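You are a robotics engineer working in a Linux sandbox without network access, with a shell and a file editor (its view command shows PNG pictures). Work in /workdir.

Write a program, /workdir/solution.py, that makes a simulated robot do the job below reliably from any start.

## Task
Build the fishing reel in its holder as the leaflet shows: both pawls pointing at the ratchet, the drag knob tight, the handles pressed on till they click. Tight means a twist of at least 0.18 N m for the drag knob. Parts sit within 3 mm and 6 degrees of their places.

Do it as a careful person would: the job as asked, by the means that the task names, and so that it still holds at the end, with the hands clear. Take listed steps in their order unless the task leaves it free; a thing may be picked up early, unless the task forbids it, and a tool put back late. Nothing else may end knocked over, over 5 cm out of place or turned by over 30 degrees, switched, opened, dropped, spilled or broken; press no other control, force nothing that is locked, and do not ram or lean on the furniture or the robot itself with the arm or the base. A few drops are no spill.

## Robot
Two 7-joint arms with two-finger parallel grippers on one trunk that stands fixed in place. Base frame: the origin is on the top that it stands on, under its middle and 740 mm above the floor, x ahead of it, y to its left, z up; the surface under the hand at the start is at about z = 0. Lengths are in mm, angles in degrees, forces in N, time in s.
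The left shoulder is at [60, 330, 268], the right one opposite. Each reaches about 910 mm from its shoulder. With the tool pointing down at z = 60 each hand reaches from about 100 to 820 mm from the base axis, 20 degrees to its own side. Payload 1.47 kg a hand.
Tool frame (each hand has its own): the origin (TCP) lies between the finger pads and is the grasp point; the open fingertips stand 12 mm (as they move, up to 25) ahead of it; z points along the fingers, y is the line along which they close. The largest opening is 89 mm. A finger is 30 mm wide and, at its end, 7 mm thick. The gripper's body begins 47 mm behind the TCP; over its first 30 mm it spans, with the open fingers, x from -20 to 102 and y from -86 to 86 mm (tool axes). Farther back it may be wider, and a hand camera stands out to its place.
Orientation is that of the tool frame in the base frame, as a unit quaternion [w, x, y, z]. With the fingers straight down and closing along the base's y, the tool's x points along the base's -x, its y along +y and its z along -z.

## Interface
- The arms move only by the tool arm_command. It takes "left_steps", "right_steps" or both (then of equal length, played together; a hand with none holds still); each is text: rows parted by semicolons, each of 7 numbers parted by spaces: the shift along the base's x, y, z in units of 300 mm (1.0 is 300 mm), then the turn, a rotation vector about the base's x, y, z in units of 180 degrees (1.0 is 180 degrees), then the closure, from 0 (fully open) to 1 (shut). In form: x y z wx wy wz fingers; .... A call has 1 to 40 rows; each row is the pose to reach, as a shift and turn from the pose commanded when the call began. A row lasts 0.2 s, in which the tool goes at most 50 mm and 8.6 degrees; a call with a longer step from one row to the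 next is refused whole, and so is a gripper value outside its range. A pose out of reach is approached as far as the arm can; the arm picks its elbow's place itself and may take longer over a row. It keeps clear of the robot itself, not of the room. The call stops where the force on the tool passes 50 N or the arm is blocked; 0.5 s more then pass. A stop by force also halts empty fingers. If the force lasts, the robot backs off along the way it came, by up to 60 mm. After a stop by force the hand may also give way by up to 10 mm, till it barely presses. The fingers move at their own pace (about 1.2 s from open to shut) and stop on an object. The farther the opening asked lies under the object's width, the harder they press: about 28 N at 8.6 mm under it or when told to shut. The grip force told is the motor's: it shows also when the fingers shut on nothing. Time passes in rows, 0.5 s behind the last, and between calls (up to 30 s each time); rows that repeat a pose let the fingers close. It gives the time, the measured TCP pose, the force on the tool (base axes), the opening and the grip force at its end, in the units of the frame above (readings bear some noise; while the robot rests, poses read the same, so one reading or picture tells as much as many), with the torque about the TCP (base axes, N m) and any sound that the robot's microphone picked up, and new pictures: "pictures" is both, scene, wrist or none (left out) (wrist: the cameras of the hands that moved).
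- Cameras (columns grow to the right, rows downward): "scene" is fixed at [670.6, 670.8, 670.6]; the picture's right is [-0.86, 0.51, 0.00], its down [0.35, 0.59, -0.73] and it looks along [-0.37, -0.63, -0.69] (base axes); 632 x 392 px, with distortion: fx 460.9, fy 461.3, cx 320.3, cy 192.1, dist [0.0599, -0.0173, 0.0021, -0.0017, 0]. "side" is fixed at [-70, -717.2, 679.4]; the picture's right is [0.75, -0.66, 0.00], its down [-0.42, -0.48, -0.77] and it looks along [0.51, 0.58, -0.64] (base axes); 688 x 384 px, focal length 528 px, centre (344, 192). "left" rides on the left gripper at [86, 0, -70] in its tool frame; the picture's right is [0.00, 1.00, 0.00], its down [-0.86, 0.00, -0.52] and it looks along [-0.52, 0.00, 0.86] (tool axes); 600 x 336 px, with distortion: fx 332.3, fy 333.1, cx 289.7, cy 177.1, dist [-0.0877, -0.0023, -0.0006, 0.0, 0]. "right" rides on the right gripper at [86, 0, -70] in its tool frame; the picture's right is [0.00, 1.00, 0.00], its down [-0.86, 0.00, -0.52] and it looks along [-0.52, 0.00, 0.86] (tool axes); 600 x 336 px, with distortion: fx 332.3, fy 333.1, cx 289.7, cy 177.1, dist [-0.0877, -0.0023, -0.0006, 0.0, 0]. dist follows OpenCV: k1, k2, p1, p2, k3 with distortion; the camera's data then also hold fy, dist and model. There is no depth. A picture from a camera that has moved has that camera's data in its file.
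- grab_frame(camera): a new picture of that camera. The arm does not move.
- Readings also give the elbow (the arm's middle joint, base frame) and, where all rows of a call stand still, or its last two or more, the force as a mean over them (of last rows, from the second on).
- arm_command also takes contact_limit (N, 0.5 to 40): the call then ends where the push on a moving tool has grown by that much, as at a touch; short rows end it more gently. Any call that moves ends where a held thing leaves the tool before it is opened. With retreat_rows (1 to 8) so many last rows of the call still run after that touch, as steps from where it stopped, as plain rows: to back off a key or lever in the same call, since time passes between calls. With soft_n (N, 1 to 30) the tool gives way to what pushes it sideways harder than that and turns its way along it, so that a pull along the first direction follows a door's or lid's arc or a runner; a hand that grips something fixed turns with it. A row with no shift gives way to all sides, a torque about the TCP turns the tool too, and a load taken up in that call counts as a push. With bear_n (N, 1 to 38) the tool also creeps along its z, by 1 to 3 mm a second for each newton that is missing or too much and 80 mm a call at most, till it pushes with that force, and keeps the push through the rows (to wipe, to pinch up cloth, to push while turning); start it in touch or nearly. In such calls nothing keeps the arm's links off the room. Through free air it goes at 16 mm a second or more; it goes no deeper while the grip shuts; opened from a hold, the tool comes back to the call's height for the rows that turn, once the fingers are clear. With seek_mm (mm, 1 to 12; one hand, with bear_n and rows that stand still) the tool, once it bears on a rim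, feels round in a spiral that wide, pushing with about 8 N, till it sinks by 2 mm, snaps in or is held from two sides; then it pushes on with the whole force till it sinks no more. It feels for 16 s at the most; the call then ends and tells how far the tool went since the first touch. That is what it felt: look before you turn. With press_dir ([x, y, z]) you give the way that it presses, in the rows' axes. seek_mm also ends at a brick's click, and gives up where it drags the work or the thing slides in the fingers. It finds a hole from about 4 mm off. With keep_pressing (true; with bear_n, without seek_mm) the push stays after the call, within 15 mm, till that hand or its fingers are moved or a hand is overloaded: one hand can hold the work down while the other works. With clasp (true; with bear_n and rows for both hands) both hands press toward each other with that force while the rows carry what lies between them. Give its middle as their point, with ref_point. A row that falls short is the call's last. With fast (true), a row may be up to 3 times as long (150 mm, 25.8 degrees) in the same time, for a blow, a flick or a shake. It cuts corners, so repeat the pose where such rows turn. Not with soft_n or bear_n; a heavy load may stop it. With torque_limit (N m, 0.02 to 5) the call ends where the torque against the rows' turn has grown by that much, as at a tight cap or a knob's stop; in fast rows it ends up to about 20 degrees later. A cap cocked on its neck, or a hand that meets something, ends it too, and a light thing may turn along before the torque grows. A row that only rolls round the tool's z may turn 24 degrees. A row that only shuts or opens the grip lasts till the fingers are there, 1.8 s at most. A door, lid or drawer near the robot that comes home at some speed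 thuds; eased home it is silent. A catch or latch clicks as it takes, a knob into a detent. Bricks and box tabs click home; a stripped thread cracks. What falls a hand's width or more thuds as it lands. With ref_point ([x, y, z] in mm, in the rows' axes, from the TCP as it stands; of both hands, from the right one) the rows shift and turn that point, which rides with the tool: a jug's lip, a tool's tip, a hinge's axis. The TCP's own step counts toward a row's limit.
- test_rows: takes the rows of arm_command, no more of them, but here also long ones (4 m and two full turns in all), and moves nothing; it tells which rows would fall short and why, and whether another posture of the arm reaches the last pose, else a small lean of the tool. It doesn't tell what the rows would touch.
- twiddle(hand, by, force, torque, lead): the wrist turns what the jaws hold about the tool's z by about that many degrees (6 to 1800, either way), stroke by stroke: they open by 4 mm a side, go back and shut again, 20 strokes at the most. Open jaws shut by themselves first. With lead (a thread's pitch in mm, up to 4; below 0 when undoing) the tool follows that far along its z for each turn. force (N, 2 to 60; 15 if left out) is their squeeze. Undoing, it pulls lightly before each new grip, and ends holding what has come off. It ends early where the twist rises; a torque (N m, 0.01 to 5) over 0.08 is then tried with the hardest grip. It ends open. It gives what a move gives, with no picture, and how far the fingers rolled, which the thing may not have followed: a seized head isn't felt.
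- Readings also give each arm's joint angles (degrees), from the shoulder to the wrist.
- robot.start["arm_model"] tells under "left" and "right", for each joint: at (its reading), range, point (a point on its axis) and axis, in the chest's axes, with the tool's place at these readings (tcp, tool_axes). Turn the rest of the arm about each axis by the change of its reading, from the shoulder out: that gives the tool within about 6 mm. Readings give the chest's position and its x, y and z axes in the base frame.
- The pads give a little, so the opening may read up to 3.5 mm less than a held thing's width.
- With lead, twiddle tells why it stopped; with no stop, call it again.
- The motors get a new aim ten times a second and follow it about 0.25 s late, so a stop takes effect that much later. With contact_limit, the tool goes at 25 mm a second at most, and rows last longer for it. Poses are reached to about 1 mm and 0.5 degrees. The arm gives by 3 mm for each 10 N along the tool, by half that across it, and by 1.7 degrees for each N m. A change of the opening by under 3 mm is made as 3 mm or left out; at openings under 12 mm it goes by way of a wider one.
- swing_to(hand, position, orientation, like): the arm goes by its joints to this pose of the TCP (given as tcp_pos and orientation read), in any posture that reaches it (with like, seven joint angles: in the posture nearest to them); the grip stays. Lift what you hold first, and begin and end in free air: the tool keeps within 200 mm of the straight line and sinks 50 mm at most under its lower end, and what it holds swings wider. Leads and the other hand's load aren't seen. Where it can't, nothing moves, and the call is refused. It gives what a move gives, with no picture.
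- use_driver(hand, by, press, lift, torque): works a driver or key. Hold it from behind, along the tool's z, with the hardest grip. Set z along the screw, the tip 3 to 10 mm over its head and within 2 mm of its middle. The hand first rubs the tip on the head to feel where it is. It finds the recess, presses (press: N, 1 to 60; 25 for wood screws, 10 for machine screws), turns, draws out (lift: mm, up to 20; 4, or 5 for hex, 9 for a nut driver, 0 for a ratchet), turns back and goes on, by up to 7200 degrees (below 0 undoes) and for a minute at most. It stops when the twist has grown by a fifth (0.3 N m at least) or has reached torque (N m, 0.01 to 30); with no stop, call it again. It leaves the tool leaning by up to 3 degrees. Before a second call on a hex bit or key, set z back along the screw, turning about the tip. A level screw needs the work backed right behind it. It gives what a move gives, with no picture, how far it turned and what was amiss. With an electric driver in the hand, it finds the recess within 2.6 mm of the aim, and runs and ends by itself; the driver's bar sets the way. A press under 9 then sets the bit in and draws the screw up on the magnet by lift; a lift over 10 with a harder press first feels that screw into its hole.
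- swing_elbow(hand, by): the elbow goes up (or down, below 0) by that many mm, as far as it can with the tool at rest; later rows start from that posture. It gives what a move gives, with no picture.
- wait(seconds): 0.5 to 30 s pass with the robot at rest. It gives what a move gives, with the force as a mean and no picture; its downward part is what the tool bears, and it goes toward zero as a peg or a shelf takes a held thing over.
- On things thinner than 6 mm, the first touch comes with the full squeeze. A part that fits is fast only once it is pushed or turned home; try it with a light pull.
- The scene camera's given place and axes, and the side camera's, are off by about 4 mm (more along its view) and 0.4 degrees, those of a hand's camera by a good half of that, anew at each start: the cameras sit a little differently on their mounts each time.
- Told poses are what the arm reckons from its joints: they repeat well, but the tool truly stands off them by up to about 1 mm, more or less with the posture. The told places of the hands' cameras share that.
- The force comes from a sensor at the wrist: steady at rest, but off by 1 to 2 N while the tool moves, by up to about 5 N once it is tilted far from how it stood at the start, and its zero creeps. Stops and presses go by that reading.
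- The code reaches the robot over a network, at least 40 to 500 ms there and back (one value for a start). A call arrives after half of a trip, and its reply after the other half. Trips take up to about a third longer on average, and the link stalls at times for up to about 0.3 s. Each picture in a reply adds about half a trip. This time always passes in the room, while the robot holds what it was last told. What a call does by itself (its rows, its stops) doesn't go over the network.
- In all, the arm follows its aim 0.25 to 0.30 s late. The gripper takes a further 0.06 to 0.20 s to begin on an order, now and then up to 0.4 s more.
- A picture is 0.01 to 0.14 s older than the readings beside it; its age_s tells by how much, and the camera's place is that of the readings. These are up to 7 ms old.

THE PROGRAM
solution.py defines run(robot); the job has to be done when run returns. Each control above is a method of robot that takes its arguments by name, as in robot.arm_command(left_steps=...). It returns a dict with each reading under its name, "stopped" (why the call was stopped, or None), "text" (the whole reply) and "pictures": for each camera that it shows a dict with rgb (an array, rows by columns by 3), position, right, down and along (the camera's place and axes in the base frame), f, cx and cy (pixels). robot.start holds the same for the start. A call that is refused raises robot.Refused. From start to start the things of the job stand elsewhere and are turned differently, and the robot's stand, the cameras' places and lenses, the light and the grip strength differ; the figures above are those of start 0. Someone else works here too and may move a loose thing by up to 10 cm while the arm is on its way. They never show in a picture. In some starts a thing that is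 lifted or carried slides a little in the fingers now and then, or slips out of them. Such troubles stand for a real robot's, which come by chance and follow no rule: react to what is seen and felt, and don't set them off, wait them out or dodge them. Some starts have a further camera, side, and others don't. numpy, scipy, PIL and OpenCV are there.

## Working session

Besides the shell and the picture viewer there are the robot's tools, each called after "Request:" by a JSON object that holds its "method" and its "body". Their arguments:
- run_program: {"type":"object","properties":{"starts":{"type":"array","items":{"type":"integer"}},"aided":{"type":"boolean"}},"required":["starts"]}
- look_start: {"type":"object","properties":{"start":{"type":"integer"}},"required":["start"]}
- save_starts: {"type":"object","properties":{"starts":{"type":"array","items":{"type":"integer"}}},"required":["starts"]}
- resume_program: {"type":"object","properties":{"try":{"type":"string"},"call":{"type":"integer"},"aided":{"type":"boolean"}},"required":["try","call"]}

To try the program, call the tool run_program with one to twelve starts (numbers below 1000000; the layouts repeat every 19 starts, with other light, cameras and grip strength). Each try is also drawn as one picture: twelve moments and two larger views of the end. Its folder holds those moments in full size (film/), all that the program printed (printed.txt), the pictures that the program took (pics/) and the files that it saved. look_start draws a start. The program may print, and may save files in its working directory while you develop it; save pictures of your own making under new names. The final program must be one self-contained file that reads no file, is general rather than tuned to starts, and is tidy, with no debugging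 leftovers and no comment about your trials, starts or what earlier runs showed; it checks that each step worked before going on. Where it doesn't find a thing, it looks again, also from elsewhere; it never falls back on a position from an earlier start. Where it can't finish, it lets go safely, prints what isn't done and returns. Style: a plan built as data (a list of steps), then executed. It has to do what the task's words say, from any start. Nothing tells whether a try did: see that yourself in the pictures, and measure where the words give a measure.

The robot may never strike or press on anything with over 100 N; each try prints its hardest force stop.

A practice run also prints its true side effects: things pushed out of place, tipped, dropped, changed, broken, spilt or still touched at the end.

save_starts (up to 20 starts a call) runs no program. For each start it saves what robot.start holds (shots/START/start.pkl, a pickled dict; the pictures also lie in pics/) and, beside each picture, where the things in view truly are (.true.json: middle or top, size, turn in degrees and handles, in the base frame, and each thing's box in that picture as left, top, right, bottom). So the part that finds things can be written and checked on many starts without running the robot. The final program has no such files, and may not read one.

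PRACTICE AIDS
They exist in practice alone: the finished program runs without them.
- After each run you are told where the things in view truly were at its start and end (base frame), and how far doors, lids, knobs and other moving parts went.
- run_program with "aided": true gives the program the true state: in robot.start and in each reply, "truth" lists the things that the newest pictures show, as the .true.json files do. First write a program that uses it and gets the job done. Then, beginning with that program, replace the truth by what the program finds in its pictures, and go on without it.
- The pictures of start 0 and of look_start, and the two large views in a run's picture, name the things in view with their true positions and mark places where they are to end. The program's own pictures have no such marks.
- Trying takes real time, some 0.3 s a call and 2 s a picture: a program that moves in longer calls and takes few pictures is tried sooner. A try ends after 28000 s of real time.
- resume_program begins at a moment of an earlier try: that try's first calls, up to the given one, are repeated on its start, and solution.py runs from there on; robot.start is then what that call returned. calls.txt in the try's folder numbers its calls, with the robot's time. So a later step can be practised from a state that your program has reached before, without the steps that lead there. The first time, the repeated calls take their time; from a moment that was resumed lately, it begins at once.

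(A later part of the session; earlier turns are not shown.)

Request:
{"method": "run_program", "body": {"starts": [0,1,2,4,5,8,9,10,11,14,15,18], "aided": true}}

```text
start 0: the program ran to its end; ended at 34 s after 21 calls; force stops 0; side effects: none; picture: runs/011_start0/film.png
truly, at the start (base frame, mm): reel frame middle [275.0, 171.0, 37.0], turned 59.0 degrees; brass ratchet middle [462.0, 346.0, 7.0], turned -123.0 degrees; steel pawl middle [369.0, 306.0, 6.0], turned 28.0 degrees; steel pawl middle [421.0, 236.0, 6.0], turned -69.0 degrees; cork washer middle [497.0, 206.0, 23.0], turned -63.0 degrees; reel spool middle [215.0, -217.0, 19.0], turned -46.0 degrees; brass washer middle [528.0, 143.0, 22.0], turned -63.0 degrees; drag knob middle [420.0, -219.0, 8.0], turned -32.0 degrees; reel handle middle [271.0, -356.0, 8.0], turned -37.0 degrees; reel handle middle [519.0, -404.0, 8.0], turned -73.0 degrees; fishing reel leaflet middle [667.0, -141.0, 133.0], turned -91.0 degrees; peg board middle [512.0, 174.0, 12.0], turned -63.0 degrees
truly, at the end (base frame, mm): reel frame middle [275.0, 171.0, 37.0], turned 59.0 degrees; brass ratchet middle [462.0, 346.0, 7.0], turned -123.0 degrees; steel pawl middle [369.0, 306.0, 6.0], turned 28.0 degrees; steel pawl middle [421.0, 236.0, 6.0], turned -69.0 degrees; cork washer middle [497.0, 206.0, 23.0], turned -63.0 degrees; reel spool middle [215.0, -217.0, 19.0], turned -46.0 degrees; brass washer middle [528.0, 143.0, 22.0], turned -63.0 degrees; drag knob middle [420.0, -219.0, 8.0], turned -32.0 degrees; reel handle middle [271.0, -356.0, 8.0], turned -37.0 degrees; reel handle middle [519.0, -404.0, 8.0], turned -73.0 degrees
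right 5.0 2.7 [-0.5 -0.3  0. ] [-79. -34.   0. 136.   0.  78.   1.] [-75.9, -34.1, -2.3, 135.7, -1.2, 78.4, 2.6] None
left 8.6 2.8 [-0.1  0.2  0.5] [  5. -41.   1. 147.  -3.  43.   7.] [4.9, -40.8, 0.7, 146.9, -3.7, 43.0, 7.6] None
left 11.3 1.7 [ 0.2  0.2 -0.6] [ -5. -40.   7. 139. -27.  81.  94.] [-6.7, -40.0, 8.1, 139.6, -26.4, 80.9, 93.9] None
left 13.7 1.6 [-0.4 -0.3 -0.5] [ 69. -66.   4. 155. -21.  72.  55.] [69.4, -66.0, 3.9, 155.0, -21.3, 71.8, 54.9] None
left 16.9 2.1 [-0.1 -0.4 -0.4] [ 42. -32.  -6. 138.  26.  57. -64.] [42.0, -31.6, -5.9, 137.5, 25.8, 57.4, -64.6] None
left 20.2 2.2 [-0.3 -0.3 -0.4] [-79. -34.   0. 136.   0.  78.   1.] [-76.4, -34.3, -1.8, 135.9, -1.0, 78.4, 2.5] None
right 22.6 1.7 [ 0.6  0.1 -0.3] [  5. -41.   1. 147.  -3.  43.   7.] [4.2, -40.5, 1.3, 146.9, -3.1, 42.9, 7.0] None
right 25.2 1.7 [ 0.  -0.3 -0.3] [ -5. -40.   7. 139. -27.  81.  94.] [-6.8, -39.8, 8.0, 139.3, -26.1, 81.0, 93.7] None
right 27.6 1.7 [-0.3 -0.2  0. ] [ 69. -66.   4. 155. -21.  72.  55.] [69.3, -65.9, 3.9, 154.8, -21.2, 72.0, 54.5] None
right 30.9 2.2 [0.4 0.  0.3] [ 42. -32.  -6. 138.  26.  57. -64.] [41.9, -31.7, -5.8, 137.7, 25.9, 57.2, -64.4] None
right 34.1 2.2 [-0.1  0.  -0.1] [-79. -34.   0. 136.   0.  78.   1.] [-76.5, -34.2, -1.7, 135.8, -0.9, 78.4, 2.2] None

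start 1: the program ran to its end; ended at 40 s after 21 calls; force stops 0; side effects: none; picture: runs/011_start1/film.png
truly, at the start (base frame, mm): reel frame middle [200.0, 90.0, 37.0], turned -79.0 degrees; brass ratchet middle [286.0, 292.0, 7.0], turned 0.0 degrees; steel pawl middle [365.0, 216.0, 6.0], turned -147.0 degrees; steel pawl middle [307.0, 223.0, 6.0], turned -116.0 degrees; cork washer middle [424.0, 138.0, 23.0], turned -79.0 degrees; reel spool middle [329.0, -351.0, 19.0], turned 37.0 degrees; brass washer middle [438.0, 69.0, 22.0], turned -79.0 degrees; drag knob middle [246.0, -233.0, 8.0], turned 163.0 degrees; reel handle middle [212.0, -341.0, 8.0], turned 87.0 degrees; reel handle middle [458.0, -406.0, 8.0], turned -148.0 degrees; fishing reel leaflet middle [615.0, -170.0, 133.0], turned -88.0 degrees; peg board middle [431.0, 103.0, 12.0], turned -79.0 degrees
truly, at the end (base frame, mm): reel frame middle [200.0, 90.0, 37.0], turned -79.0 degrees; brass ratchet middle [286.0, 292.0, 7.0], turned 0.0 degrees; steel pawl middle [365.0, 216.0, 6.0], turned -147.0 degrees; steel pawl middle [307.0, 223.0, 6.0], turned -116.0 degrees; cork washer middle [424.0, 138.0, 23.0], turned -79.0 degrees; reel spool middle [329.0, -351.0, 19.0], turned 37.0 degrees; brass washer middle [438.0, 69.0, 22.0], turned -79.0 degrees; drag knob middle [246.0, -233.0, 8.0], turned 163.0 degrees; reel handle middle [212.0, -341.0, 8.0], turned 87.0 degrees; reel handle middle [458.0, -406.0, 8.0], turned -148.0 degrees
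right 5.7 2.9 [-0.5  0.4 -0.1] [-79. -34.   0. 136.   0.  78.   1.] [-76.2, -34.3, -1.9, 135.9, -1.3, 78.4, 2.7] None
left 9.6 2.7 [0.1 0.1 0. ] [  5. -41.   1. 147.  -3.  43.   7.] [4.3, -40.5, 1.0, 146.8, -2.9, 43.1, 6.7] None
left 12.7 1.8 [-0.6 -0.1  0.6] [ -5. -40.   7. 139. -27.  81.  94.] [-6.7, -40.1, 8.0, 139.5, -26.2, 81.1, 94.0] None
left 15.6 1.8 [-0.4  0.  -0.4] [ 69. -66.   4. 155. -21.  72.  55.] [69.5, -65.9, 4.0, 154.9, -21.5, 72.0, 55.3] None
left 19.4 2.3 [ 0.2  0.1 -0.3] [ 42. -32.  -6. 138.  26.  57. -64.] [41.8, -31.5, -5.7, 137.4, 25.7, 57.5, -64.1] None
left 23.4 2.6 [-0.7 -0.4  0.2] [-79. -34.  -0. 136.  -0.  78.   1.] [-76.3, -34.4, -1.9, 135.9, -1.1, 78.4, 2.4] None
right 26.0 1.8 [-0.2  0.4  0.5] [  5. -41.   1. 147.  -3.  43.   7.] [4.1, -40.7, 1.4, 146.8, -3.0, 43.2, 6.8] None
right 29.1 2.0 [-0.2  0.4 -0.2] [ -5. -40.   7. 139. -27.  81.  94.] [-6.8, -40.2, 8.1, 139.6, -26.2, 80.8, 93.9] None
right 32.1 1.8 [-0.3  0.5 -0.1] [ 69. -66.   4. 155. -21.  72.  55.] [69.4, -65.5, 4.0, 154.7, -21.4, 72.0, 54.7] None
right 36.0 2.5 [ 0.1 -0.1 -0.1] [ 42. -32.  -6. 138.  26.  57. -64.] [41.9, -31.8, -5.8, 137.7, 25.7, 57.2, -64.5] None
right 39.7 2.5 [-0.5  0.   0.1] [-79. -34.   0. 136.   0.  78.   1.] [-76.3, -34.0, -1.9, 135.7, -1.1, 78.5, 2.6] None

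start 2: the program ran to its end; ended at 39 s after 21 calls; force stops 0; side effects: none; picture: runs/011_start2/film.png
truly, at the start (base frame, mm): reel frame middle [287.0, 222.0, 37.0], turned 91.0 degrees; brass ratchet middle [326.0, 435.0, 7.0], turned 118.0 degrees; steel pawl middle [268.0, 353.0, 6.0], turned 47.0 degrees; steel pawl middle [403.0, 396.0, 6.0], turned 15.0 degrees; cork washer middle [435.0, 324.0, 23.0], turned -107.0 degrees; reel spool middle [285.0, -129.0, 19.0], turned -105.0 degrees; brass washer middle [415.0, 257.0, 22.0], turned -107.0 degrees; drag knob middle [433.0, -126.0, 8.0], turned 58.0 degrees; reel handle middle [336.0, -369.0, 8.0], turned -69.0 degrees; reel handle middle [544.0, -218.0, 8.0], turned -68.0 degrees; fishing reel leaflet middle [631.0, 56.0, 133.0], turned -91.0 degrees; peg board middle [425.0, 291.0, 12.0], turned -107.0 degrees; fishing bobber middle [665.0, 610.0, 15.0], turned -90.0 degrees; fishing bobber middle [715.0, 550.0, 15.0], turned -90.0 degrees
truly, at the end (base frame, mm): reel frame middle [287.0, 222.0, 37.0], turned 91.0 degrees; brass ratchet middle [326.0, 435.0, 7.0], turned 118.0 degrees; cork washer middle [435.0, 324.0, 23.0], turned -107.0 degrees; reel spool middle [285.0, -129.0, 19.0], turned -105.0 degrees; brass washer middle [415.0, 257.0, 22.0], turned -107.0 degrees; drag knob middle [433.0, -126.0, 8.0], turned 58.0 degrees; reel handle middle [336.0, -369.0, 8.0], turned -69.0 degrees; reel handle middle [544.0, -218.0, 8.0], turned -68.0 degrees
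right 5.4 2.6 [-0.5 -0.2 -0.2] [-79. -34.   0. 136.   0.  78.   1.] [-76.0, -34.2, -2.2, 135.9, -1.1, 78.3, 2.4] None
left 9.1 2.6 [-0.1  0.1 -0.3] [  5. -41.   1. 147.  -3.  43.   7.] [3.8, -40.7, 1.5, 147.0, -2.5, 42.8, 6.4] None
left 12.2 1.9 [0.  0.3 0.2] [ -5. -40.   7. 139. -27.  81.  94.] [-6.9, -39.9, 8.1, 139.3, -26.0, 81.0, 93.8] None
left 15.2 1.9 [ 0.  -0.1 -0.2] [ 69. -66.   4. 155. -21.  72.  55.] [69.5, -65.9, 3.8, 154.9, -21.4, 71.9, 54.6] None
left 19.0 2.3 [0.6 0.1 0. ] [ 42. -32.  -6. 138.  26.  57. -64.] [42.0, -31.6, -5.9, 137.5, 25.8, 57.3, -64.3] None
left 22.8 2.4 [-0.4  0.1 -0.1] [-79. -34.   0. 136.   0.  78.   1.] [-76.2, -34.2, -2.1, 135.8, -1.0, 78.4, 2.3] None
right 25.4 1.7 [0.5 0.2 0.3] [  5. -41.   1. 147.  -3.  43.   7.] [4.2, -40.5, 1.3, 146.7, -3.2, 43.1, 7.1] None
right 28.5 1.9 [-0.2 -0.3 -0.2] [ -5. -40.   7. 139. -27.  81.  94.] [-6.9, -40.0, 8.1, 139.6, -26.2, 80.8, 93.9] None
right 31.5 2.0 [-0.2  0.8 -0.1] [ 69. -66.   4. 155. -21.  72.  55.] [69.4, -65.8, 4.0, 154.9, -21.5, 71.8, 54.8] None
right 35.2 2.4 [ 0.   0.2 -0.5] [ 42. -32.  -6. 138.  26.  57. -64.] [41.8, -31.7, -5.5, 137.6, 25.5, 57.2, -64.0] None
right 39.0 2.4 [-0.6  0.6  0.2] [-79. -34.   0. 136.   0.  78.   1.] [-76.4, -34.2, -1.8, 135.8, -1.0, 78.5, 2.4] None

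start 4: the program ran to its end; ended at 37 s after 21 calls; force stops 0; side effects: none; picture: runs/011_start4/film.png
truly, at the start (base frame, mm): reel frame middle [252.0, 129.0, 37.0], turned -39.0 degrees; brass ratchet middle [277.0, 335.0, 7.0], turned -5.0 degrees; steel pawl middle [219.0, 280.0, 6.0], turned 65.0 degrees; steel pawl middle [389.0, 230.0, 6.0], turned 45.0 degrees; cork washer middle [489.0, 192.0, 23.0], turned -116.0 degrees; reel spool middle [221.0, -240.0, 19.0], turned 51.0 degrees; brass washer middle [459.0, 129.0, 22.0], turned -116.0 degrees; drag knob middle [470.0, -259.0, 8.0], turned 39.0 degrees; reel handle middle [460.0, -314.0, 8.0], turned 110.0 degrees; reel handle middle [462.0, -407.0, 8.0], turned 100.0 degrees; fishing reel leaflet middle [656.0, -77.0, 133.0], turned -87.0 degrees; peg board middle [474.0, 161.0, 12.0], turned -116.0 degrees; fishing bobber middle [665.0, 510.0, 15.0], turned -90.0 degrees; fishing bobber middle [715.0, 450.0, 15.0], turned -90.0 degrees
truly, at the end (base frame, mm): reel frame middle [252.0, 129.0, 37.0], turned -39.0 degrees; brass ratchet middle [277.0, 335.0, 7.0], turned -5.0 degrees; steel pawl middle [219.0, 280.0, 6.0], turned 65.0 degrees; steel pawl middle [389.0, 230.0, 6.0], turned 45.0 degrees; cork washer middle [489.0, 192.0, 23.0], turned -116.0 degrees; reel spool middle [221.0, -240.0, 19.0], turned 51.0 degrees; brass washer middle [459.0, 129.0, 22.0], turned -116.0 degrees; drag knob middle [470.0, -259.0, 8.0], turned 39.0 degrees; reel handle middle [460.0, -314.0, 8.0], turned 110.0 degrees; reel handle middle [462.0, -407.0, 8.0], turned 100.0 degrees
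right 5.5 2.7 [-0.1  0.4  0.2] [-79. -34.  -0. 136.  -0.  78.   1.] [-75.9, -34.3, -2.0, 135.8, -1.3, 78.4, 2.7] None
left 9.6 2.9 [-0.1 -0.2  0.2] [  5. -41.   1. 147.  -3.  43.   7.] [4.4, -40.7, 1.0, 146.9, -3.0, 42.9, 6.9] None
left 12.4 1.8 [ 0.7  0.2 -0.2] [ -5. -40.   7. 139. -27.  81.  94.] [-6.5, -39.9, 7.9, 139.5, -26.4, 80.9, 94.0] None
left 15.0 1.7 [-0.2 -0.1 -0.3] [ 69. -66.   4. 155. -21.  72.  55.] [69.1, -65.8, 4.2, 154.9, -21.3, 71.8, 55.0] None
left 18.5 2.1 [ 0.5 -0.2  0.4] [ 42. -32.  -6. 138.  26.  57. -64.] [41.9, -31.6, -5.6, 137.4, 25.4, 57.2, -63.9] None
left 21.9 2.3 [-0.7  0.1  0.1] [-79. -34.  -0. 136.   0.  78.   1.] [-76.4, -34.1, -2.0, 135.7, -0.9, 78.5, 2.4] None
right 24.4 1.7 [0.2 0.2 0.1] [  5. -41.   1. 147.  -3.  43.   7.] [4.4, -40.6, 1.1, 146.9, -3.2, 42.9, 7.1] None
right 27.2 1.8 [ 0.2 -0.6  0.1] [ -5. -40.   7. 139. -27.  81.  94.] [-6.8, -40.0, 7.9, 139.5, -26.2, 80.8, 93.7] None
right 29.8 1.8 [-0.2  0.  -0.3] [ 69. -66.   4. 155. -21.  72.  55.] [69.7, -66.0, 3.7, 154.9, -21.5, 71.9, 55.0] None
right 33.2 2.1 [ 0.6  0.4 -0.5] [ 42. -32.  -6. 138.  26.  57. -64.] [42.1, -31.5, -6.0, 137.5, 25.8, 57.3, -64.2] None
right 36.6 2.3 [-0.1 -0.1 -0.1] [-79. -34.  -0. 136.  -0.  78.   1.] [-76.2, -34.1, -1.9, 135.7, -1.1, 78.5, 2.5] None

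start 5: the program ran to its end; ended at 35 s after 21 calls; force stops 0; side effects: none; picture: runs/011_start5/film.png
truly, at the start (base frame, mm): reel frame middle [234.0, 188.0, 37.0], turned -38.0 degrees; brass ratchet middle [317.0, 355.0, 7.0], turned 88.0 degrees; steel pawl middle [359.0, 249.0, 6.0], turned 0.0 degrees; steel pawl middle [376.0, 360.0, 6.0], turned 21.0 degrees; cork washer middle [448.0, 254.0, 23.0], turned -91.0 degrees; reel spool middle [395.0, -116.0, 19.0], turned -60.0 degrees; brass washer middle [447.0, 184.0, 22.0], turned -91.0 degrees; drag knob middle [452.0, -246.0, 8.0], turned -15.0 degrees; reel handle middle [340.0, -219.0, 8.0], turned -35.0 degrees; reel handle middle [359.0, -332.0, 8.0], turned 16.0 degrees; fishing reel leaflet middle [641.0, 128.0, 133.0], turned -98.0 degrees; peg board middle [447.0, 219.0, 12.0], turned -91.0 degrees
truly, at the end (base frame, mm): reel frame middle [234.0, 188.0, 37.0], turned -38.0 degrees; brass ratchet middle [317.0, 355.0, 7.0], turned 88.0 degrees; steel pawl middle [359.0, 249.0, 6.0], turned 0.0 degrees; steel pawl middle [376.0, 360.0, 6.0], turned 21.0 degrees; cork washer middle [448.0, 254.0, 23.0], turned -91.0 degrees; reel spool middle [395.0, -116.0, 19.0], turned -60.0 degrees; brass washer middle [447.0, 184.0, 22.0], turned -91.0 degrees; drag knob middle [452.0, -246.0, 8.0], turned -15.0 degrees; reel handle middle [340.0, -219.0, 8.0], turned -35.0 degrees; reel handle middle [359.0, -332.0, 8.0], turned 16.0 degrees
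right 5.2 2.6 [-0.9  0.  -0.3] [-79. -34.  -0. 136.  -0.  78.   1.] [-76.4, -34.2, -1.8, 135.8, -1.2, 78.4, 2.4] None
left 8.1 2.4 [-0.1 -0.1 -0.3] [  5. -41.   1. 147.  -3.  43.   7.] [4.3, -40.7, 1.1, 147.0, -3.2, 42.9, 7.1] None
left 10.9 1.6 [-0.2  0.5  0.1] [ -5. -40.   7. 139. -27.  81.  94.] [-6.8, -40.0, 8.0, 139.5, -26.3, 80.9, 93.9] None
left 13.4 1.7 [ 0.1 -0.4 -0.1] [ 69. -66.   4. 155. -21.  72.  55.] [69.3, -65.8, 4.0, 154.8, -21.4, 71.9, 54.9] None
left 16.8 2.2 [0.3 0.  0.6] [ 42. -32.  -6. 138.  26.  57. -64.] [42.3, -31.6, -6.2, 137.5, 25.7, 57.4, -64.3] None
left 20.3 2.4 [-0.3 -0.8 -0.2] [-79. -34.  -0. 136.  -0.  78.   1.] [-76.1, -34.4, -2.0, 136.0, -1.2, 78.3, 2.4] None
right 22.7 1.8 [-0.1  0.8 -0.1] [  5. -41.   1. 147.  -3.  43.   7.] [4.2, -40.7, 1.4, 147.0, -3.2, 42.9, 7.0] None
right 25.5 1.8 [ 0.4 -0.5  0.4] [ -5. -40.   7. 139. -27.  81.  95.] [-6.5, -40.1, 7.8, 139.5, -26.4, 80.8, 93.9] None
right 28.0 1.7 [-0.1 -0.1  0.2] [ 69. -66.   4. 155. -21.  72.  55.] [69.3, -65.8, 4.1, 154.8, -21.5, 72.0, 54.8] None
right 31.4 2.2 [ 0.  -0.4  0.1] [ 42. -32.  -6. 138.  26.  57. -64.] [42.0, -31.7, -5.9, 137.5, 25.6, 57.4, -64.2] None
right 34.8 2.4 [-0.6  0.  -0.2] [-79. -34.  -0. 136.  -0.  78.   1.] [-76.3, -34.2, -1.9, 135.8, -1.1, 78.4, 2.4] None

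start 8: the program ran to its end; ended at 44 s after 21 calls; force stops 0; side effects: none; picture: runs/011_start8/film.png
truly, at the start (base frame, mm): reel frame middle [223.0, 82.0, 37.0], turned -157.0 degrees; brass ratchet middle [284.0, 317.0, 7.0], turned 57.0 degrees; steel pawl middle [211.0, 264.0, 6.0], turned 163.0 degrees; steel pawl middle [480.0, 118.0, 6.0], turned 107.0 degrees; cork washer middle [363.0, 112.0, 23.0], turned -70.0 degrees; reel spool middle [207.0, -401.0, 19.0], turned 33.0 degrees; brass washer middle [387.0, 46.0, 22.0], turned -70.0 degrees; drag knob middle [450.0, -259.0, 8.0], turned -18.0 degrees; reel handle middle [354.0, -271.0, 13.0], turned -80.0 degrees; reel handle middle [374.0, -435.0, 8.0], turned -2.0 degrees; fishing reel leaflet middle [600.0, -166.0, 133.0], turned -87.0 degrees; peg board middle [375.0, 79.0, 12.0], turned -70.0 degrees; fishing bobber middle [665.0, 400.0, 15.0], turned -90.0 degrees; fishing bobber middle [615.0, 460.0, 15.0], turned -90.0 degrees
truly, at the end (base frame, mm): reel frame middle [223.0, 82.0, 37.0], turned -157.0 degrees; brass ratchet middle [284.0, 317.0, 7.0], turned 57.0 degrees; steel pawl middle [211.0, 264.0, 6.0], turned 163.0 degrees; steel pawl middle [480.0, 118.0, 6.0], turned 107.0 degrees; cork washer middle [363.0, 112.0, 23.0], turned -70.0 degrees; reel spool middle [207.0, -401.0, 19.0], turned 33.0 degrees; brass washer middle [387.0, 46.0, 22.0], turned -70.0 degrees; drag knob middle [450.0, -259.0, 8.0], turned -18.0 degrees; reel handle middle [354.0, -271.0, 13.0], turned -80.0 degrees; reel handle middle [374.0, -435.0, 8.0], turned -2.0 degrees
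right 5.8 3.0 [-0.4  0.2  0.1] [-79. -34.  -0. 136.  -0.  78.   1.] [-76.3, -34.4, -1.9, 135.9, -1.0, 78.3, 2.2] None
left 10.2 3.1 [0.  0.  0.3] [  5. -41.   1. 147.  -3.  43.   7.] [4.3, -40.7, 1.1, 147.0, -2.9, 42.8, 7.0] None
left 13.6 2.0 [ 0.2 -0.3  0.2] [ -5. -40.   7. 139. -27.  81.  94.] [-6.6, -39.9, 7.9, 139.4, -26.2, 81.0, 93.9] None
left 17.0 2.0 [-0.6 -0.6  0.1] [ 69. -66.   4. 155. -21.  72.  55.] [68.8, -65.7, 4.3, 154.7, -20.9, 71.8, 54.5] None
left 21.1 2.4 [ 0.4  0.1 -0.1] [ 42. -32.  -6. 138.  26.  57. -64.] [42.1, -31.6, -6.0, 137.6, 25.7, 57.2, -64.3] None
left 25.2 2.5 [-1.  -0.3  0. ] [-79. -34.  -0. 136.  -0.  78.   1.] [-76.5, -34.4, -1.9, 136.0, -0.9, 78.3, 2.3] None
right 27.9 1.8 [ 0.4  0.5 -0.2] [  5. -41.   1. 147.  -3.  43.   7.] [4.3, -40.4, 1.2, 146.7, -3.1, 43.1, 7.3] None
right 31.4 2.0 [0.2 0.1 0.2] [ -5. -40.   7. 139. -27.  81.  94.] [-6.6, -40.2, 7.9, 139.6, -26.3, 80.7, 94.0] None
right 34.6 2.0 [-0.1  0.2 -0.1] [ 69. -66.   4. 155. -21.  72.  55.] [69.3, -66.1, 4.0, 155.0, -21.4, 71.7, 54.9] None
right 38.8 2.5 [ 0.1  0.1 -0.2] [ 42. -32.  -6. 138.  26.  57. -64.] [41.9, -31.6, -5.9, 137.6, 25.9, 57.3, -64.6] None
right 42.9 2.7 [-1.   0.3 -0.1] [-79. -34.  -0. 136.  -0.  78.   1.] [-76.3, -34.3, -1.9, 135.9, -1.1, 78.3, 2.3] None

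start 9: the program ran to its end; ended at 37 s after 21 calls; force stops 0; side effects: none; picture: runs/011_start9/film.png
truly, at the start (base frame, mm): reel frame middle [441.0, 348.0, 37.0], turned 144.0 degrees; brass ratchet middle [45.0, 229.0, 7.0], turned 145.0 degrees; steel pawl middle [151.0, 216.0, 6.0], turned -29.0 degrees; steel pawl middle [231.0, 219.0, 6.0], turned 111.0 degrees; cork washer middle [308.0, 183.0, 23.0], turned -58.0 degrees; reel spool middle [249.0, -280.0, 19.0], turned -100.0 degrees; brass washer middle [345.0, 124.0, 22.0], turned -58.0 degrees; drag knob middle [367.0, -251.0, 8.0], turned 36.0 degrees; reel handle middle [72.0, -214.0, 8.0], turned -27.0 degrees; reel handle middle [362.0, -341.0, 8.0], turned 74.0 degrees; fishing reel leaflet middle [541.0, -39.0, 133.0], turned -87.0 degrees; fishing bobber middle [565.0, 510.0, 15.0], turned -90.0 degrees; fishing bobber middle [615.0, 450.0, 15.0], turned -90.0 degrees; peg board middle [326.0, 154.0, 12.0], turned -58.0 degrees
truly, at the end (base frame, mm): reel frame middle [441.0, 348.0, 37.0], turned 144.0 degrees; brass ratchet middle [45.0, 229.0, 7.0], turned 145.0 degrees; steel pawl middle [151.0, 216.0, 6.0], turned -29.0 degrees; steel pawl middle [231.0, 219.0, 6.0], turned 111.0 degrees; cork washer middle [308.0, 183.0, 23.0], turned -58.0 degrees; reel spool middle [249.0, -280.0, 19.0], turned -100.0 degrees; brass washer middle [345.0, 124.0, 22.0], turned -58.0 degrees; drag knob middle [367.0, -251.0, 8.0], turned 36.0 degrees; reel handle middle [72.0, -214.0, 8.0], turned -27.0 degrees; reel handle middle [362.0, -341.0, 8.0], turned 74.0 degrees
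right 5.1 2.3 [ 0.  -0.2 -0.3] [-79. -34.  -0. 136.  -0.  78.   1.] [-75.8, -34.2, -2.3, 135.8, -1.1, 78.4, 2.6] None
left 9.1 3.1 [0.3 0.  0. ] [  5. -41.   1. 147.  -3.  43.   7.] [4.6, -40.5, 0.9, 146.8, -3.5, 43.1, 7.5] None
left 12.0 1.8 [ 0.1 -0.4  0.1] [ -5. -40.   7. 139. -27.  81.  94.] [-6.8, -39.9, 8.2, 139.4, -26.2, 80.9, 93.9] None
left 14.7 1.7 [-0.3 -0.2  0.1] [ 69. -66.   4. 155. -21.  72.  55.] [69.8, -65.9, 3.5, 154.8, -21.5, 72.0, 54.8] None
left 18.4 2.2 [0.3 0.3 0.1] [ 42. -32.  -6. 138.  26.  57. -64.] [42.1, -31.5, -6.1, 137.4, 25.7, 57.6, -64.3] None
left 21.9 2.4 [-0.2  0.2 -0.3] [-79. -34.  -0. 136.  -0.  78.   1.] [-76.2, -34.1, -2.1, 135.8, -1.0, 78.4, 2.5] None
right 24.4 1.7 [-0.2  0.1  0.2] [  5. -41.   1. 147.  -3.  43.   7.] [4.2, -40.7, 1.3, 147.0, -3.0, 42.9, 7.0] None
right 27.3 1.8 [0.3 0.1 0. ] [ -5. -40.   7. 139. -27.  81.  94.] [-6.7, -40.1, 8.0, 139.6, -26.2, 80.7, 93.7] None
right 30.0 1.7 [ 0.2  0.2 -0.3] [ 69. -66.   4. 155. -21.  72.  55.] [69.4, -65.7, 3.8, 154.8, -21.4, 71.9, 54.8] None
right 33.6 2.3 [0.3 0.1 0.3] [ 42. -32.  -6. 138.  26.  57. -64.] [42.0, -31.7, -5.8, 137.5, 25.5, 57.3, -64.2] None
right 37.1 2.3 [-1.   0.1 -0.2] [-79. -34.  -0. 136.  -0.  78.   1.] [-76.3, -34.4, -1.9, 135.9, -1.1, 78.3, 2.4] None

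start 10: the program ran to its end; ended at 41 s after 21 calls; force stops 0; side effects: none; picture: runs/011_start10/film.png
truly, at the start (base frame, mm): reel frame middle [332.0, 156.0, 37.0], turned 58.0 degrees; brass ratchet middle [356.0, 358.0, 7.0], turned -164.0 degrees; steel pawl middle [188.0, 308.0, 6.0], turned -60.0 degrees; steel pawl middle [464.0, 313.0, 6.0], turned 22.0 degrees; cork washer middle [463.0, 201.0, 23.0], turned -90.0 degrees; reel spool middle [579.0, -347.0, 19.0], turned 150.0 degrees; brass washer middle [463.0, 131.0, 22.0], turned -90.0 degrees; drag knob middle [415.0, -198.0, 8.0], turned 62.0 degrees; reel handle middle [296.0, -348.0, 8.0], turned -138.0 degrees; reel handle middle [436.0, -276.0, 8.0], turned 56.0 degrees; peg board middle [463.0, 166.0, 12.0], turned -90.0 degrees; fishing reel leaflet middle [642.0, -35.0, 133.0], turned -96.0 degrees; fishing bobber middle [665.0, 510.0, 15.0], turned -90.0 degrees; fishing bobber middle [715.0, 450.0, 15.0], turned -90.0 degrees
truly, at the end (base frame, mm): reel frame middle [332.0, 156.0, 37.0], turned 58.0 degrees; brass ratchet middle [356.0, 358.0, 7.0], turned -164.0 degrees; steel pawl middle [188.0, 308.0, 6.0], turned -60.0 degrees; steel pawl middle [464.0, 313.0, 6.0], turned 22.0 degrees; cork washer middle [463.0, 201.0, 23.0], turned -90.0 degrees; reel spool middle [579.0, -347.0, 19.0], turned 150.0 degrees; brass washer middle [463.0, 131.0, 22.0], turned -90.0 degrees; drag knob middle [415.0, -198.0, 8.0], turned 62.0 degrees; reel handle middle [296.0, -348.0, 8.0], turned -138.0 degrees; reel handle middle [436.0, -276.0, 8.0], turned 56.0 degrees
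right 5.4 2.6 [-0.4 -0.2 -0.4] [-79. -34.   0. 136.   0.  78.   1.] [-76.3, -34.0, -1.8, 135.7, -1.1, 78.4, 2.3] None
left 9.6 3.1 [ 0.2  0.1 -0.6] [  5. -41.   1. 147.  -3.  43.   7.] [4.3, -40.6, 1.2, 147.0, -3.2, 42.8, 7.2] None
left 12.9 2.0 [0.1 0.  0.5] [ -5. -40.   7. 139. -27.  81.  95.] [-6.7, -40.2, 8.0, 139.6, -26.3, 80.8, 93.7] None
left 15.9 1.8 [-0.3 -0.3 -0.3] [ 69. -66.   4. 155. -21.  72.  55.] [69.5, -65.8, 3.9, 154.8, -21.5, 72.0, 55.3] None
left 19.8 2.4 [0.2 0.  0. ] [ 42. -32.  -6. 138.  26.  57. -64.] [42.0, -31.7, -5.8, 137.6, 25.6, 57.2, -64.4] None
left 23.8 2.7 [-0.2 -0.3  0.3] [-79. -34.   0. 136.   0.  78.   1.] [-76.4, -34.4, -1.8, 135.9, -0.9, 78.3, 2.5] None
right 26.5 1.8 [-0.1  0.9  0. ] [  5. -41.   1. 147.  -3.  43.   7.] [4.3, -40.6, 1.3, 146.8, -3.3, 43.1, 7.2] None
right 29.7 2.1 [-0.1  0.2  0. ] [ -5. -40.   7. 139. -27.  81.  94.] [-6.6, -40.0, 7.9, 139.4, -26.2, 81.0, 93.9] None
right 32.7 1.8 [0.  0.  0.4] [ 69. -66.   4. 155. -21.  72.  55.] [69.5, -65.5, 4.1, 154.6, -21.6, 72.2, 55.1] None
right 36.6 2.2 [0.2 0.2 0. ] [ 42. -32.  -6. 138.  26.  57. -64.] [42.0, -31.7, -5.9, 137.6, 25.9, 57.2, -64.5] None
right 40.6 2.4 [-0.5  0.  -0.1] [-79. -34.   0. 136.   0.  78.   1.] [-76.5, -34.2, -1.8, 135.8, -0.9, 78.4, 2.1] None

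start 11: the program ran to its end; ended at 37 s after 21 calls; force stops 0; side effects: none; picture: runs/011_start11/film.png
truly, at the start (base frame, mm): reel frame middle [190.0, 70.0, 37.0], turned -96.0 degrees; brass ratchet middle [287.0, 196.0, 7.0], turned 167.0 degrees; steel pawl middle [409.0, 229.0, 6.0], turned 135.0 degrees; steel pawl middle [580.0, 100.0, 6.0], turned 163.0 degrees; cork washer middle [396.0, 74.0, 23.0], turned -103.0 degrees; reel spool middle [377.0, -517.0, 19.0], turned -111.0 degrees; brass washer middle [380.0, 6.0, 22.0], turned -103.0 degrees; drag knob middle [468.0, -275.0, 8.0], turned -113.0 degrees; reel handle middle [415.0, -306.0, 8.0], turned 140.0 degrees; reel handle middle [381.0, -417.0, 8.0], turned 159.0 degrees; peg board middle [388.0, 40.0, 12.0], turned -103.0 degrees; fishing reel leaflet middle [653.0, -175.0, 133.0], turned -85.0 degrees
truly, at the end (base frame, mm): reel frame middle [190.0, 70.0, 37.0], turned -96.0 degrees; brass ratchet middle [287.0, 196.0, 7.0], turned 167.0 degrees; steel pawl middle [409.0, 229.0, 6.0], turned 135.0 degrees; steel pawl middle [580.0, 100.0, 6.0], turned 163.0 degrees; cork washer middle [396.0, 74.0, 23.0], turned -103.0 degrees; reel spool middle [377.0, -517.0, 19.0], turned -111.0 degrees; brass washer middle [380.0, 6.0, 22.0], turned -103.0 degrees; drag knob middle [468.0, -275.0, 8.0], turned -113.0 degrees; reel handle middle [415.0, -306.0, 8.0], turned 140.0 degrees; reel handle middle [381.0, -417.0, 8.0], turned 159.0 degrees
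right 5.2 2.7 [-0.2  0.1 -0.6] [-79. -34.  -0. 136.  -0.  78.   1.] [-76.3, -34.4, -1.9, 136.0, -1.0, 78.2, 2.4] None
left 8.9 2.8 [-0.5  0.4 -0.2] [  5. -41.   1. 147.  -3.  43.   7.] [3.7, -40.8, 1.5, 147.0, -2.3, 42.9, 6.4] None
left 11.8 1.8 [ 0.   0.2 -0.5] [ -5. -40.   7. 139. -27.  81.  94.] [-6.7, -40.1, 8.0, 139.7, -26.4, 80.8, 93.7] None
left 14.5 1.7 [-0.1 -0.4  0.2] [ 69. -66.   4. 155. -21.  72.  55.] [69.5, -65.8, 3.8, 154.8, -21.4, 71.9, 54.7] None
left 17.9 2.3 [ 0.2 -0.4  0.1] [ 42. -32.  -6. 138.  26.  57. -64.] [41.9, -31.8, -5.7, 137.7, 25.8, 57.0, -64.4] None
left 21.4 2.3 [-0.7  0.  -0.5] [-79. -34.  -0. 136.  -0.  78.   1.] [-76.2, -34.2, -2.1, 135.9, -1.0, 78.3, 2.4] None
right 23.9 1.7 [0. 1. 0.] [  5. -41.   1. 147.  -3.  43.   7.] [4.4, -40.7, 1.2, 147.0, -3.2, 42.8, 7.4] None
right 26.8 1.7 [ 0.  -0.1  0.1] [ -5. -40.   7. 139. -27.  81.  94.] [-6.8, -40.2, 8.0, 139.6, -26.2, 80.7, 94.0] None
right 29.5 1.8 [ 0.2  0.5 -0.1] [ 69. -66.   4. 155. -21.  72.  55.] [69.4, -65.7, 4.0, 154.8, -21.5, 71.9, 54.9] None
right 33.0 2.2 [ 0.2 -0.1  0.1] [ 42. -32.  -6. 138.  26.  57. -64.] [42.0, -31.7, -5.9, 137.6, 25.6, 57.3, -64.6] None
right 36.5 2.4 [-0.9 -0.1 -0.4] [-79. -34.  -0. 136.  -0.  78.   1.] [-76.4, -34.1, -1.9, 135.8, -1.0, 78.4, 2.2] None

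start 14: the program ran to its end; ended at 41 s after 21 calls; force stops 0; side effects: none; picture: runs/011_start14/film.png
truly, at the start (base frame, mm): reel frame middle [237.0, 174.0, 37.0], turned -104.0 degrees; brass ratchet middle [315.0, 358.0, 7.0], turned 4.0 degrees; steel pawl middle [239.0, 302.0, 6.0], turned -55.0 degrees; steel pawl middle [553.0, 286.0, 6.0], turned -174.0 degrees; cork washer middle [417.0, 236.0, 23.0], turned -92.0 degrees; reel spool middle [282.0, -161.0, 19.0], turned -153.0 degrees; brass washer middle [414.0, 166.0, 22.0], turned -92.0 degrees; drag knob middle [401.0, -173.0, 8.0], turned 179.0 degrees; reel handle middle [262.0, -318.0, 8.0], turned 100.0 degrees; reel handle middle [405.0, -366.0, 8.0], turned 73.0 degrees; fishing reel leaflet middle [573.0, 44.0, 133.0], turned -87.0 degrees; peg board middle [415.0, 201.0, 12.0], turned -92.0 degrees
truly, at the end (base frame, mm): reel frame middle [237.0, 174.0, 37.0], turned -104.0 degrees; brass ratchet middle [315.0, 358.0, 7.0], turned 4.0 degrees; steel pawl middle [239.0, 302.0, 6.0], turned -55.0 degrees; steel pawl middle [553.0, 286.0, 6.0], turned -174.0 degrees; cork washer middle [417.0, 236.0, 23.0], turned -92.0 degrees; reel spool middle [282.0, -161.0, 19.0], turned -153.0 degrees; brass washer middle [414.0, 166.0, 22.0], turned -92.0 degrees; drag knob middle [401.0, -173.0, 8.0], turned 179.0 degrees; reel handle middle [262.0, -318.0, 8.0], turned 100.0 degrees; reel handle middle [405.0, -366.0, 8.0], turned 73.0 degrees
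right 5.4 2.7 [-0.6  0.6 -0.2] [-79. -34.  -0. 136.  -0.  78.   1.] [-76.5, -34.3, -1.8, 135.9, -0.9, 78.4, 2.2] None
left 9.6 2.9 [-0.3 -0.4  0.4] [  5. -41.   1. 147.  -3.  43.   7.] [4.3, -40.8, 1.2, 147.0, -2.8, 43.0, 6.8] None
left 12.8 1.9 [-0.6  0.1  0.2] [ -5. -40.   7. 139. -27.  81.  94.] [-6.6, -40.0, 7.9, 139.4, -26.2, 81.0, 93.9] None
left 15.7 1.8 [-0.5 -0.5  0.5] [ 69. -66.   4. 155. -21.  72.  55.] [69.4, -65.6, 4.0, 154.6, -21.4, 72.1, 54.9] None
left 19.4 2.3 [ 0.7  0.  -0.3] [ 42. -32.  -6. 138.  26.  57. -64.] [42.0, -31.5, -5.9, 137.5, 25.6, 57.4, -64.2] None
left 23.5 2.7 [-0.4  0.   0.1] [-79. -34.  -0. 136.  -0.  78.   1.] [-76.4, -34.1, -1.8, 135.7, -1.0, 78.4, 2.3] None
right 26.1 1.8 [ 0.3  0.4 -0.1] [  5. -41.   1. 147.  -3.  43.   7.] [4.4, -40.6, 1.1, 146.9, -3.2, 42.8, 7.2] None
right 29.3 1.8 [0.  0.2 0.5] [ -5. -40.   7. 139. -27.  81.  95.] [-6.7, -40.1, 8.0, 139.5, -26.2, 80.9, 94.1] None
right 32.4 1.9 [-0.5  0.   0.2] [ 69. -66.   4. 155. -21.  72.  55.] [69.5, -65.9, 3.9, 154.9, -21.4, 72.0, 54.9] None
right 36.2 2.3 [ 0.3  0.1 -0.2] [ 42. -32.  -6. 138.  26.  57. -64.] [41.9, -31.5, -5.9, 137.5, 25.9, 57.5, -64.7] None
right 40.2 2.5 [-0.2 -0.1  0. ] [-79. -34.  -0. 136.  -0.  78.   1.] [-76.3, -34.2, -1.9, 135.8, -1.1, 78.3, 2.5] None

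start 15: the program ran to its end; ended at 35 s after 21 calls; force stops 0; side effects: none; picture: runs/011_start15/film.png
truly, at the start (base frame, mm): reel frame middle [227.0, 169.0, 37.0], turned -65.0 degrees; brass ratchet middle [91.0, -78.0, 7.0], turned -94.0 degrees; steel pawl middle [326.0, 24.0, 6.0], turned -13.0 degrees; steel pawl middle [369.0, 154.0, 6.0], turned 72.0 degrees; cork washer middle [465.0, 65.0, 23.0], turned -94.0 degrees; reel spool middle [267.0, -496.0, 19.0], turned 41.0 degrees; brass washer middle [460.0, -5.0, 22.0], turned -94.0 degrees; drag knob middle [358.0, -373.0, 8.0], turned -173.0 degrees; reel handle middle [165.0, -253.0, 8.0], turned 3.0 degrees; reel handle middle [445.0, -415.0, 8.0], turned 146.0 degrees; fishing reel leaflet middle [645.0, -88.0, 133.0], turned -92.0 degrees; peg board middle [463.0, 30.0, 12.0], turned -94.0 degrees
truly, at the end (base frame, mm): reel frame middle [227.0, 169.0, 37.0], turned -65.0 degrees; brass ratchet middle [91.0, -78.0, 7.0], turned -94.0 degrees; steel pawl middle [326.0, 24.0, 6.0], turned -13.0 degrees; steel pawl middle [369.0, 154.0, 6.0], turned 72.0 degrees; cork washer middle [465.0, 65.0, 23.0], turned -94.0 degrees; reel spool middle [267.0, -496.0, 19.0], turned 41.0 degrees; brass washer middle [460.0, -5.0, 22.0], turned -94.0 degrees; drag knob middle [358.0, -373.0, 8.0], turned -173.0 degrees; reel handle middle [165.0, -253.0, 8.0], turned 3.0 degrees; reel handle middle [445.0, -415.0, 8.0], turned 146.0 degrees
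right 5.4 2.8 [ 0.   0.  -0.6] [-79. -34.   0. 136.   0.  78.   1.] [-76.4, -34.3, -1.8, 135.9, -1.0, 78.2, 2.4] None
left 9.1 2.7 [-0.3 -0.2 -0.7] [  5. -41.   1. 147.  -3.  43.   7.] [3.5, -40.7, 1.7, 147.1, -2.0, 42.8, 6.2] None
left 11.7 1.6 [-0.3  0.2 -0.2] [ -5. -40.   7. 139. -27.  81.  94.] [-6.6, -39.9, 7.8, 139.4, -26.2, 81.0, 93.7] None
left 14.2 1.6 [-0.4 -0.6 -0.2] [ 69. -66.   4. 155. -21.  72.  55.] [69.4, -65.7, 4.0, 154.8, -21.4, 71.9, 54.7] None
left 17.5 2.2 [-0.2  0.3  0.2] [ 42. -32.  -6. 138.  26.  57. -64.] [41.9, -31.7, -5.9, 137.5, 25.7, 57.4, -64.3] None
left 20.7 2.3 [-0.7  0.2  0.3] [-79. -34.  -0. 136.   0.  78.   1.] [-76.4, -34.2, -2.0, 135.7, -0.9, 78.5, 2.1] None
right 23.1 1.7 [0.1 0.1 0.1] [  5. -41.   1. 147.  -3.  43.   7.] [4.2, -40.6, 1.2, 146.9, -2.8, 43.0, 6.9] None
right 25.9 1.8 [-0.4 -0.4 -0.1] [ -5. -40.   7. 139. -27.  81.  94.] [-6.7, -39.9, 7.9, 139.4, -26.3, 81.0, 94.0] None
right 28.4 1.7 [-0.4  0.   0.4] [ 69. -66.   4. 155. -21.  72.  55.] [69.3, -65.8, 4.1, 154.8, -21.3, 72.0, 55.0] None
right 31.7 2.2 [-0.1  0.2  0.2] [ 42. -32.  -6. 138.  26.  57. -64.] [41.7, -31.6, -5.6, 137.5, 26.0, 57.5, -64.5] None
right 35.0 2.3 [-0.4 -0.2 -0.1] [-79. -34.   0. 136.   0.  78.   1.] [-76.5, -34.2, -1.9, 135.8, -0.9, 78.4, 2.4] None

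start 18: the program ran to its end; ended at 43 s after 21 calls; force stops 0; side effects: none; picture: runs/011_start18/film.png
truly, at the start (base frame, mm): reel frame middle [254.0, 257.0, 37.0], turned -63.0 degrees; brass ratchet middle [270.0, 490.0, 7.0], turned 96.0 degrees; steel pawl middle [322.0, 364.0, 6.0], turned -166.0 degrees; steel pawl middle [396.0, 453.0, 6.0], turned 171.0 degrees; cork washer middle [409.0, 252.0, 23.0], turned -92.0 degrees; reel spool middle [120.0, -142.0, 19.0], turned -103.0 degrees; brass washer middle [407.0, 182.0, 22.0], turned -92.0 degrees; drag knob middle [421.0, -130.0, 8.0], turned 58.0 degrees; reel handle middle [186.0, -234.0, 8.0], turned 102.0 degrees; reel handle middle [298.0, -301.0, 8.0], turned -131.0 degrees; fishing reel leaflet middle [644.0, 38.0, 133.0], turned -92.0 degrees; peg board middle [408.0, 217.0, 12.0], turned -92.0 degrees; fishing bobber middle [665.0, 610.0, 15.0], turned -90.0 degrees
truly, at the end (base frame, mm): reel frame middle [254.0, 257.0, 37.0], turned -63.0 degrees; brass ratchet middle [270.0, 490.0, 7.0], turned 96.0 degrees; steel pawl middle [322.0, 364.0, 6.0], turned -166.0 degrees; steel pawl middle [396.0, 453.0, 6.0], turned 171.0 degrees; cork washer middle [409.0, 252.0, 23.0], turned -92.0 degrees; reel spool middle [120.0, -142.0, 19.0], turned -103.0 degrees; brass washer middle [407.0, 182.0, 22.0], turned -92.0 degrees; drag knob middle [421.0, -130.0, 8.0], turned 58.0 degrees; reel handle middle [186.0, -234.0, 8.0], turned 102.0 degrees; reel handle middle [298.0, -301.0, 8.0], turned -131.0 degrees
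right 5.6 2.7 [-0.8  0.1  0.1] [-79. -34.   0. 136.  -0.  78.   1.] [-76.0, -34.2, -2.3, 135.8, -1.0, 78.4, 2.2] None
left 9.4 2.9 [-0.2 -0.2 -0.4] [  5. -41.   1. 147.  -3.  43.   7.] [4.1, -40.7, 1.2, 147.0, -2.6, 42.8, 6.6] None
left 12.8 2.0 [0.4 0.2 0.5] [ -5. -40.   7. 139. -27.  81.  94.] [-6.6, -39.7, 7.9, 139.2, -26.3, 81.1, 94.0] None
left 16.1 2.0 [ 0.  -0.3 -0.5] [ 69. -66.   4. 155. -21.  72.  55.] [69.5, -65.6, 4.1, 154.8, -21.7, 72.0, 55.2] None
left 20.1 2.5 [0.5 0.1 0.3] [ 42. -32.  -6. 138.  26.  57. -64.] [42.0, -31.6, -6.1, 137.5, 25.9, 57.4, -64.8] None
left 24.2 2.6 [-0.7 -0.2 -0.3] [-79. -34.   0. 136.   0.  78.   1.] [-76.2, -34.3, -2.1, 135.9, -1.0, 78.3, 2.4] None
right 26.9 1.8 [-0.1  0.7  0. ] [  5. -41.   1. 147.  -3.  43.   7.] [4.1, -40.7, 1.5, 147.0, -3.1, 42.9, 7.3] None
right 30.3 2.0 [-0.1 -0.3 -0.3] [ -5. -40.   7. 139. -27.  81.  94.] [-6.8, -40.0, 7.9, 139.5, -26.1, 80.8, 93.7] None
right 33.6 1.9 [-0.5  0.   0. ] [ 69. -66.   4. 155. -21.  72.  55.] [69.4, -65.9, 3.9, 154.9, -21.3, 71.9, 54.7] None
right 37.6 2.3 [ 0.1 -0.2  0. ] [ 42. -32.  -6. 138.  26.  57. -64.] [42.0, -31.6, -5.9, 137.5, 25.7, 57.4, -64.4] None
right 41.7 2.4 [-0.5  0.  -0.1] [-79. -34.   0. 136.  -0.  78.   1.] [-76.3, -34.3, -1.8, 135.9, -1.1, 78.3, 2.3] None
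```

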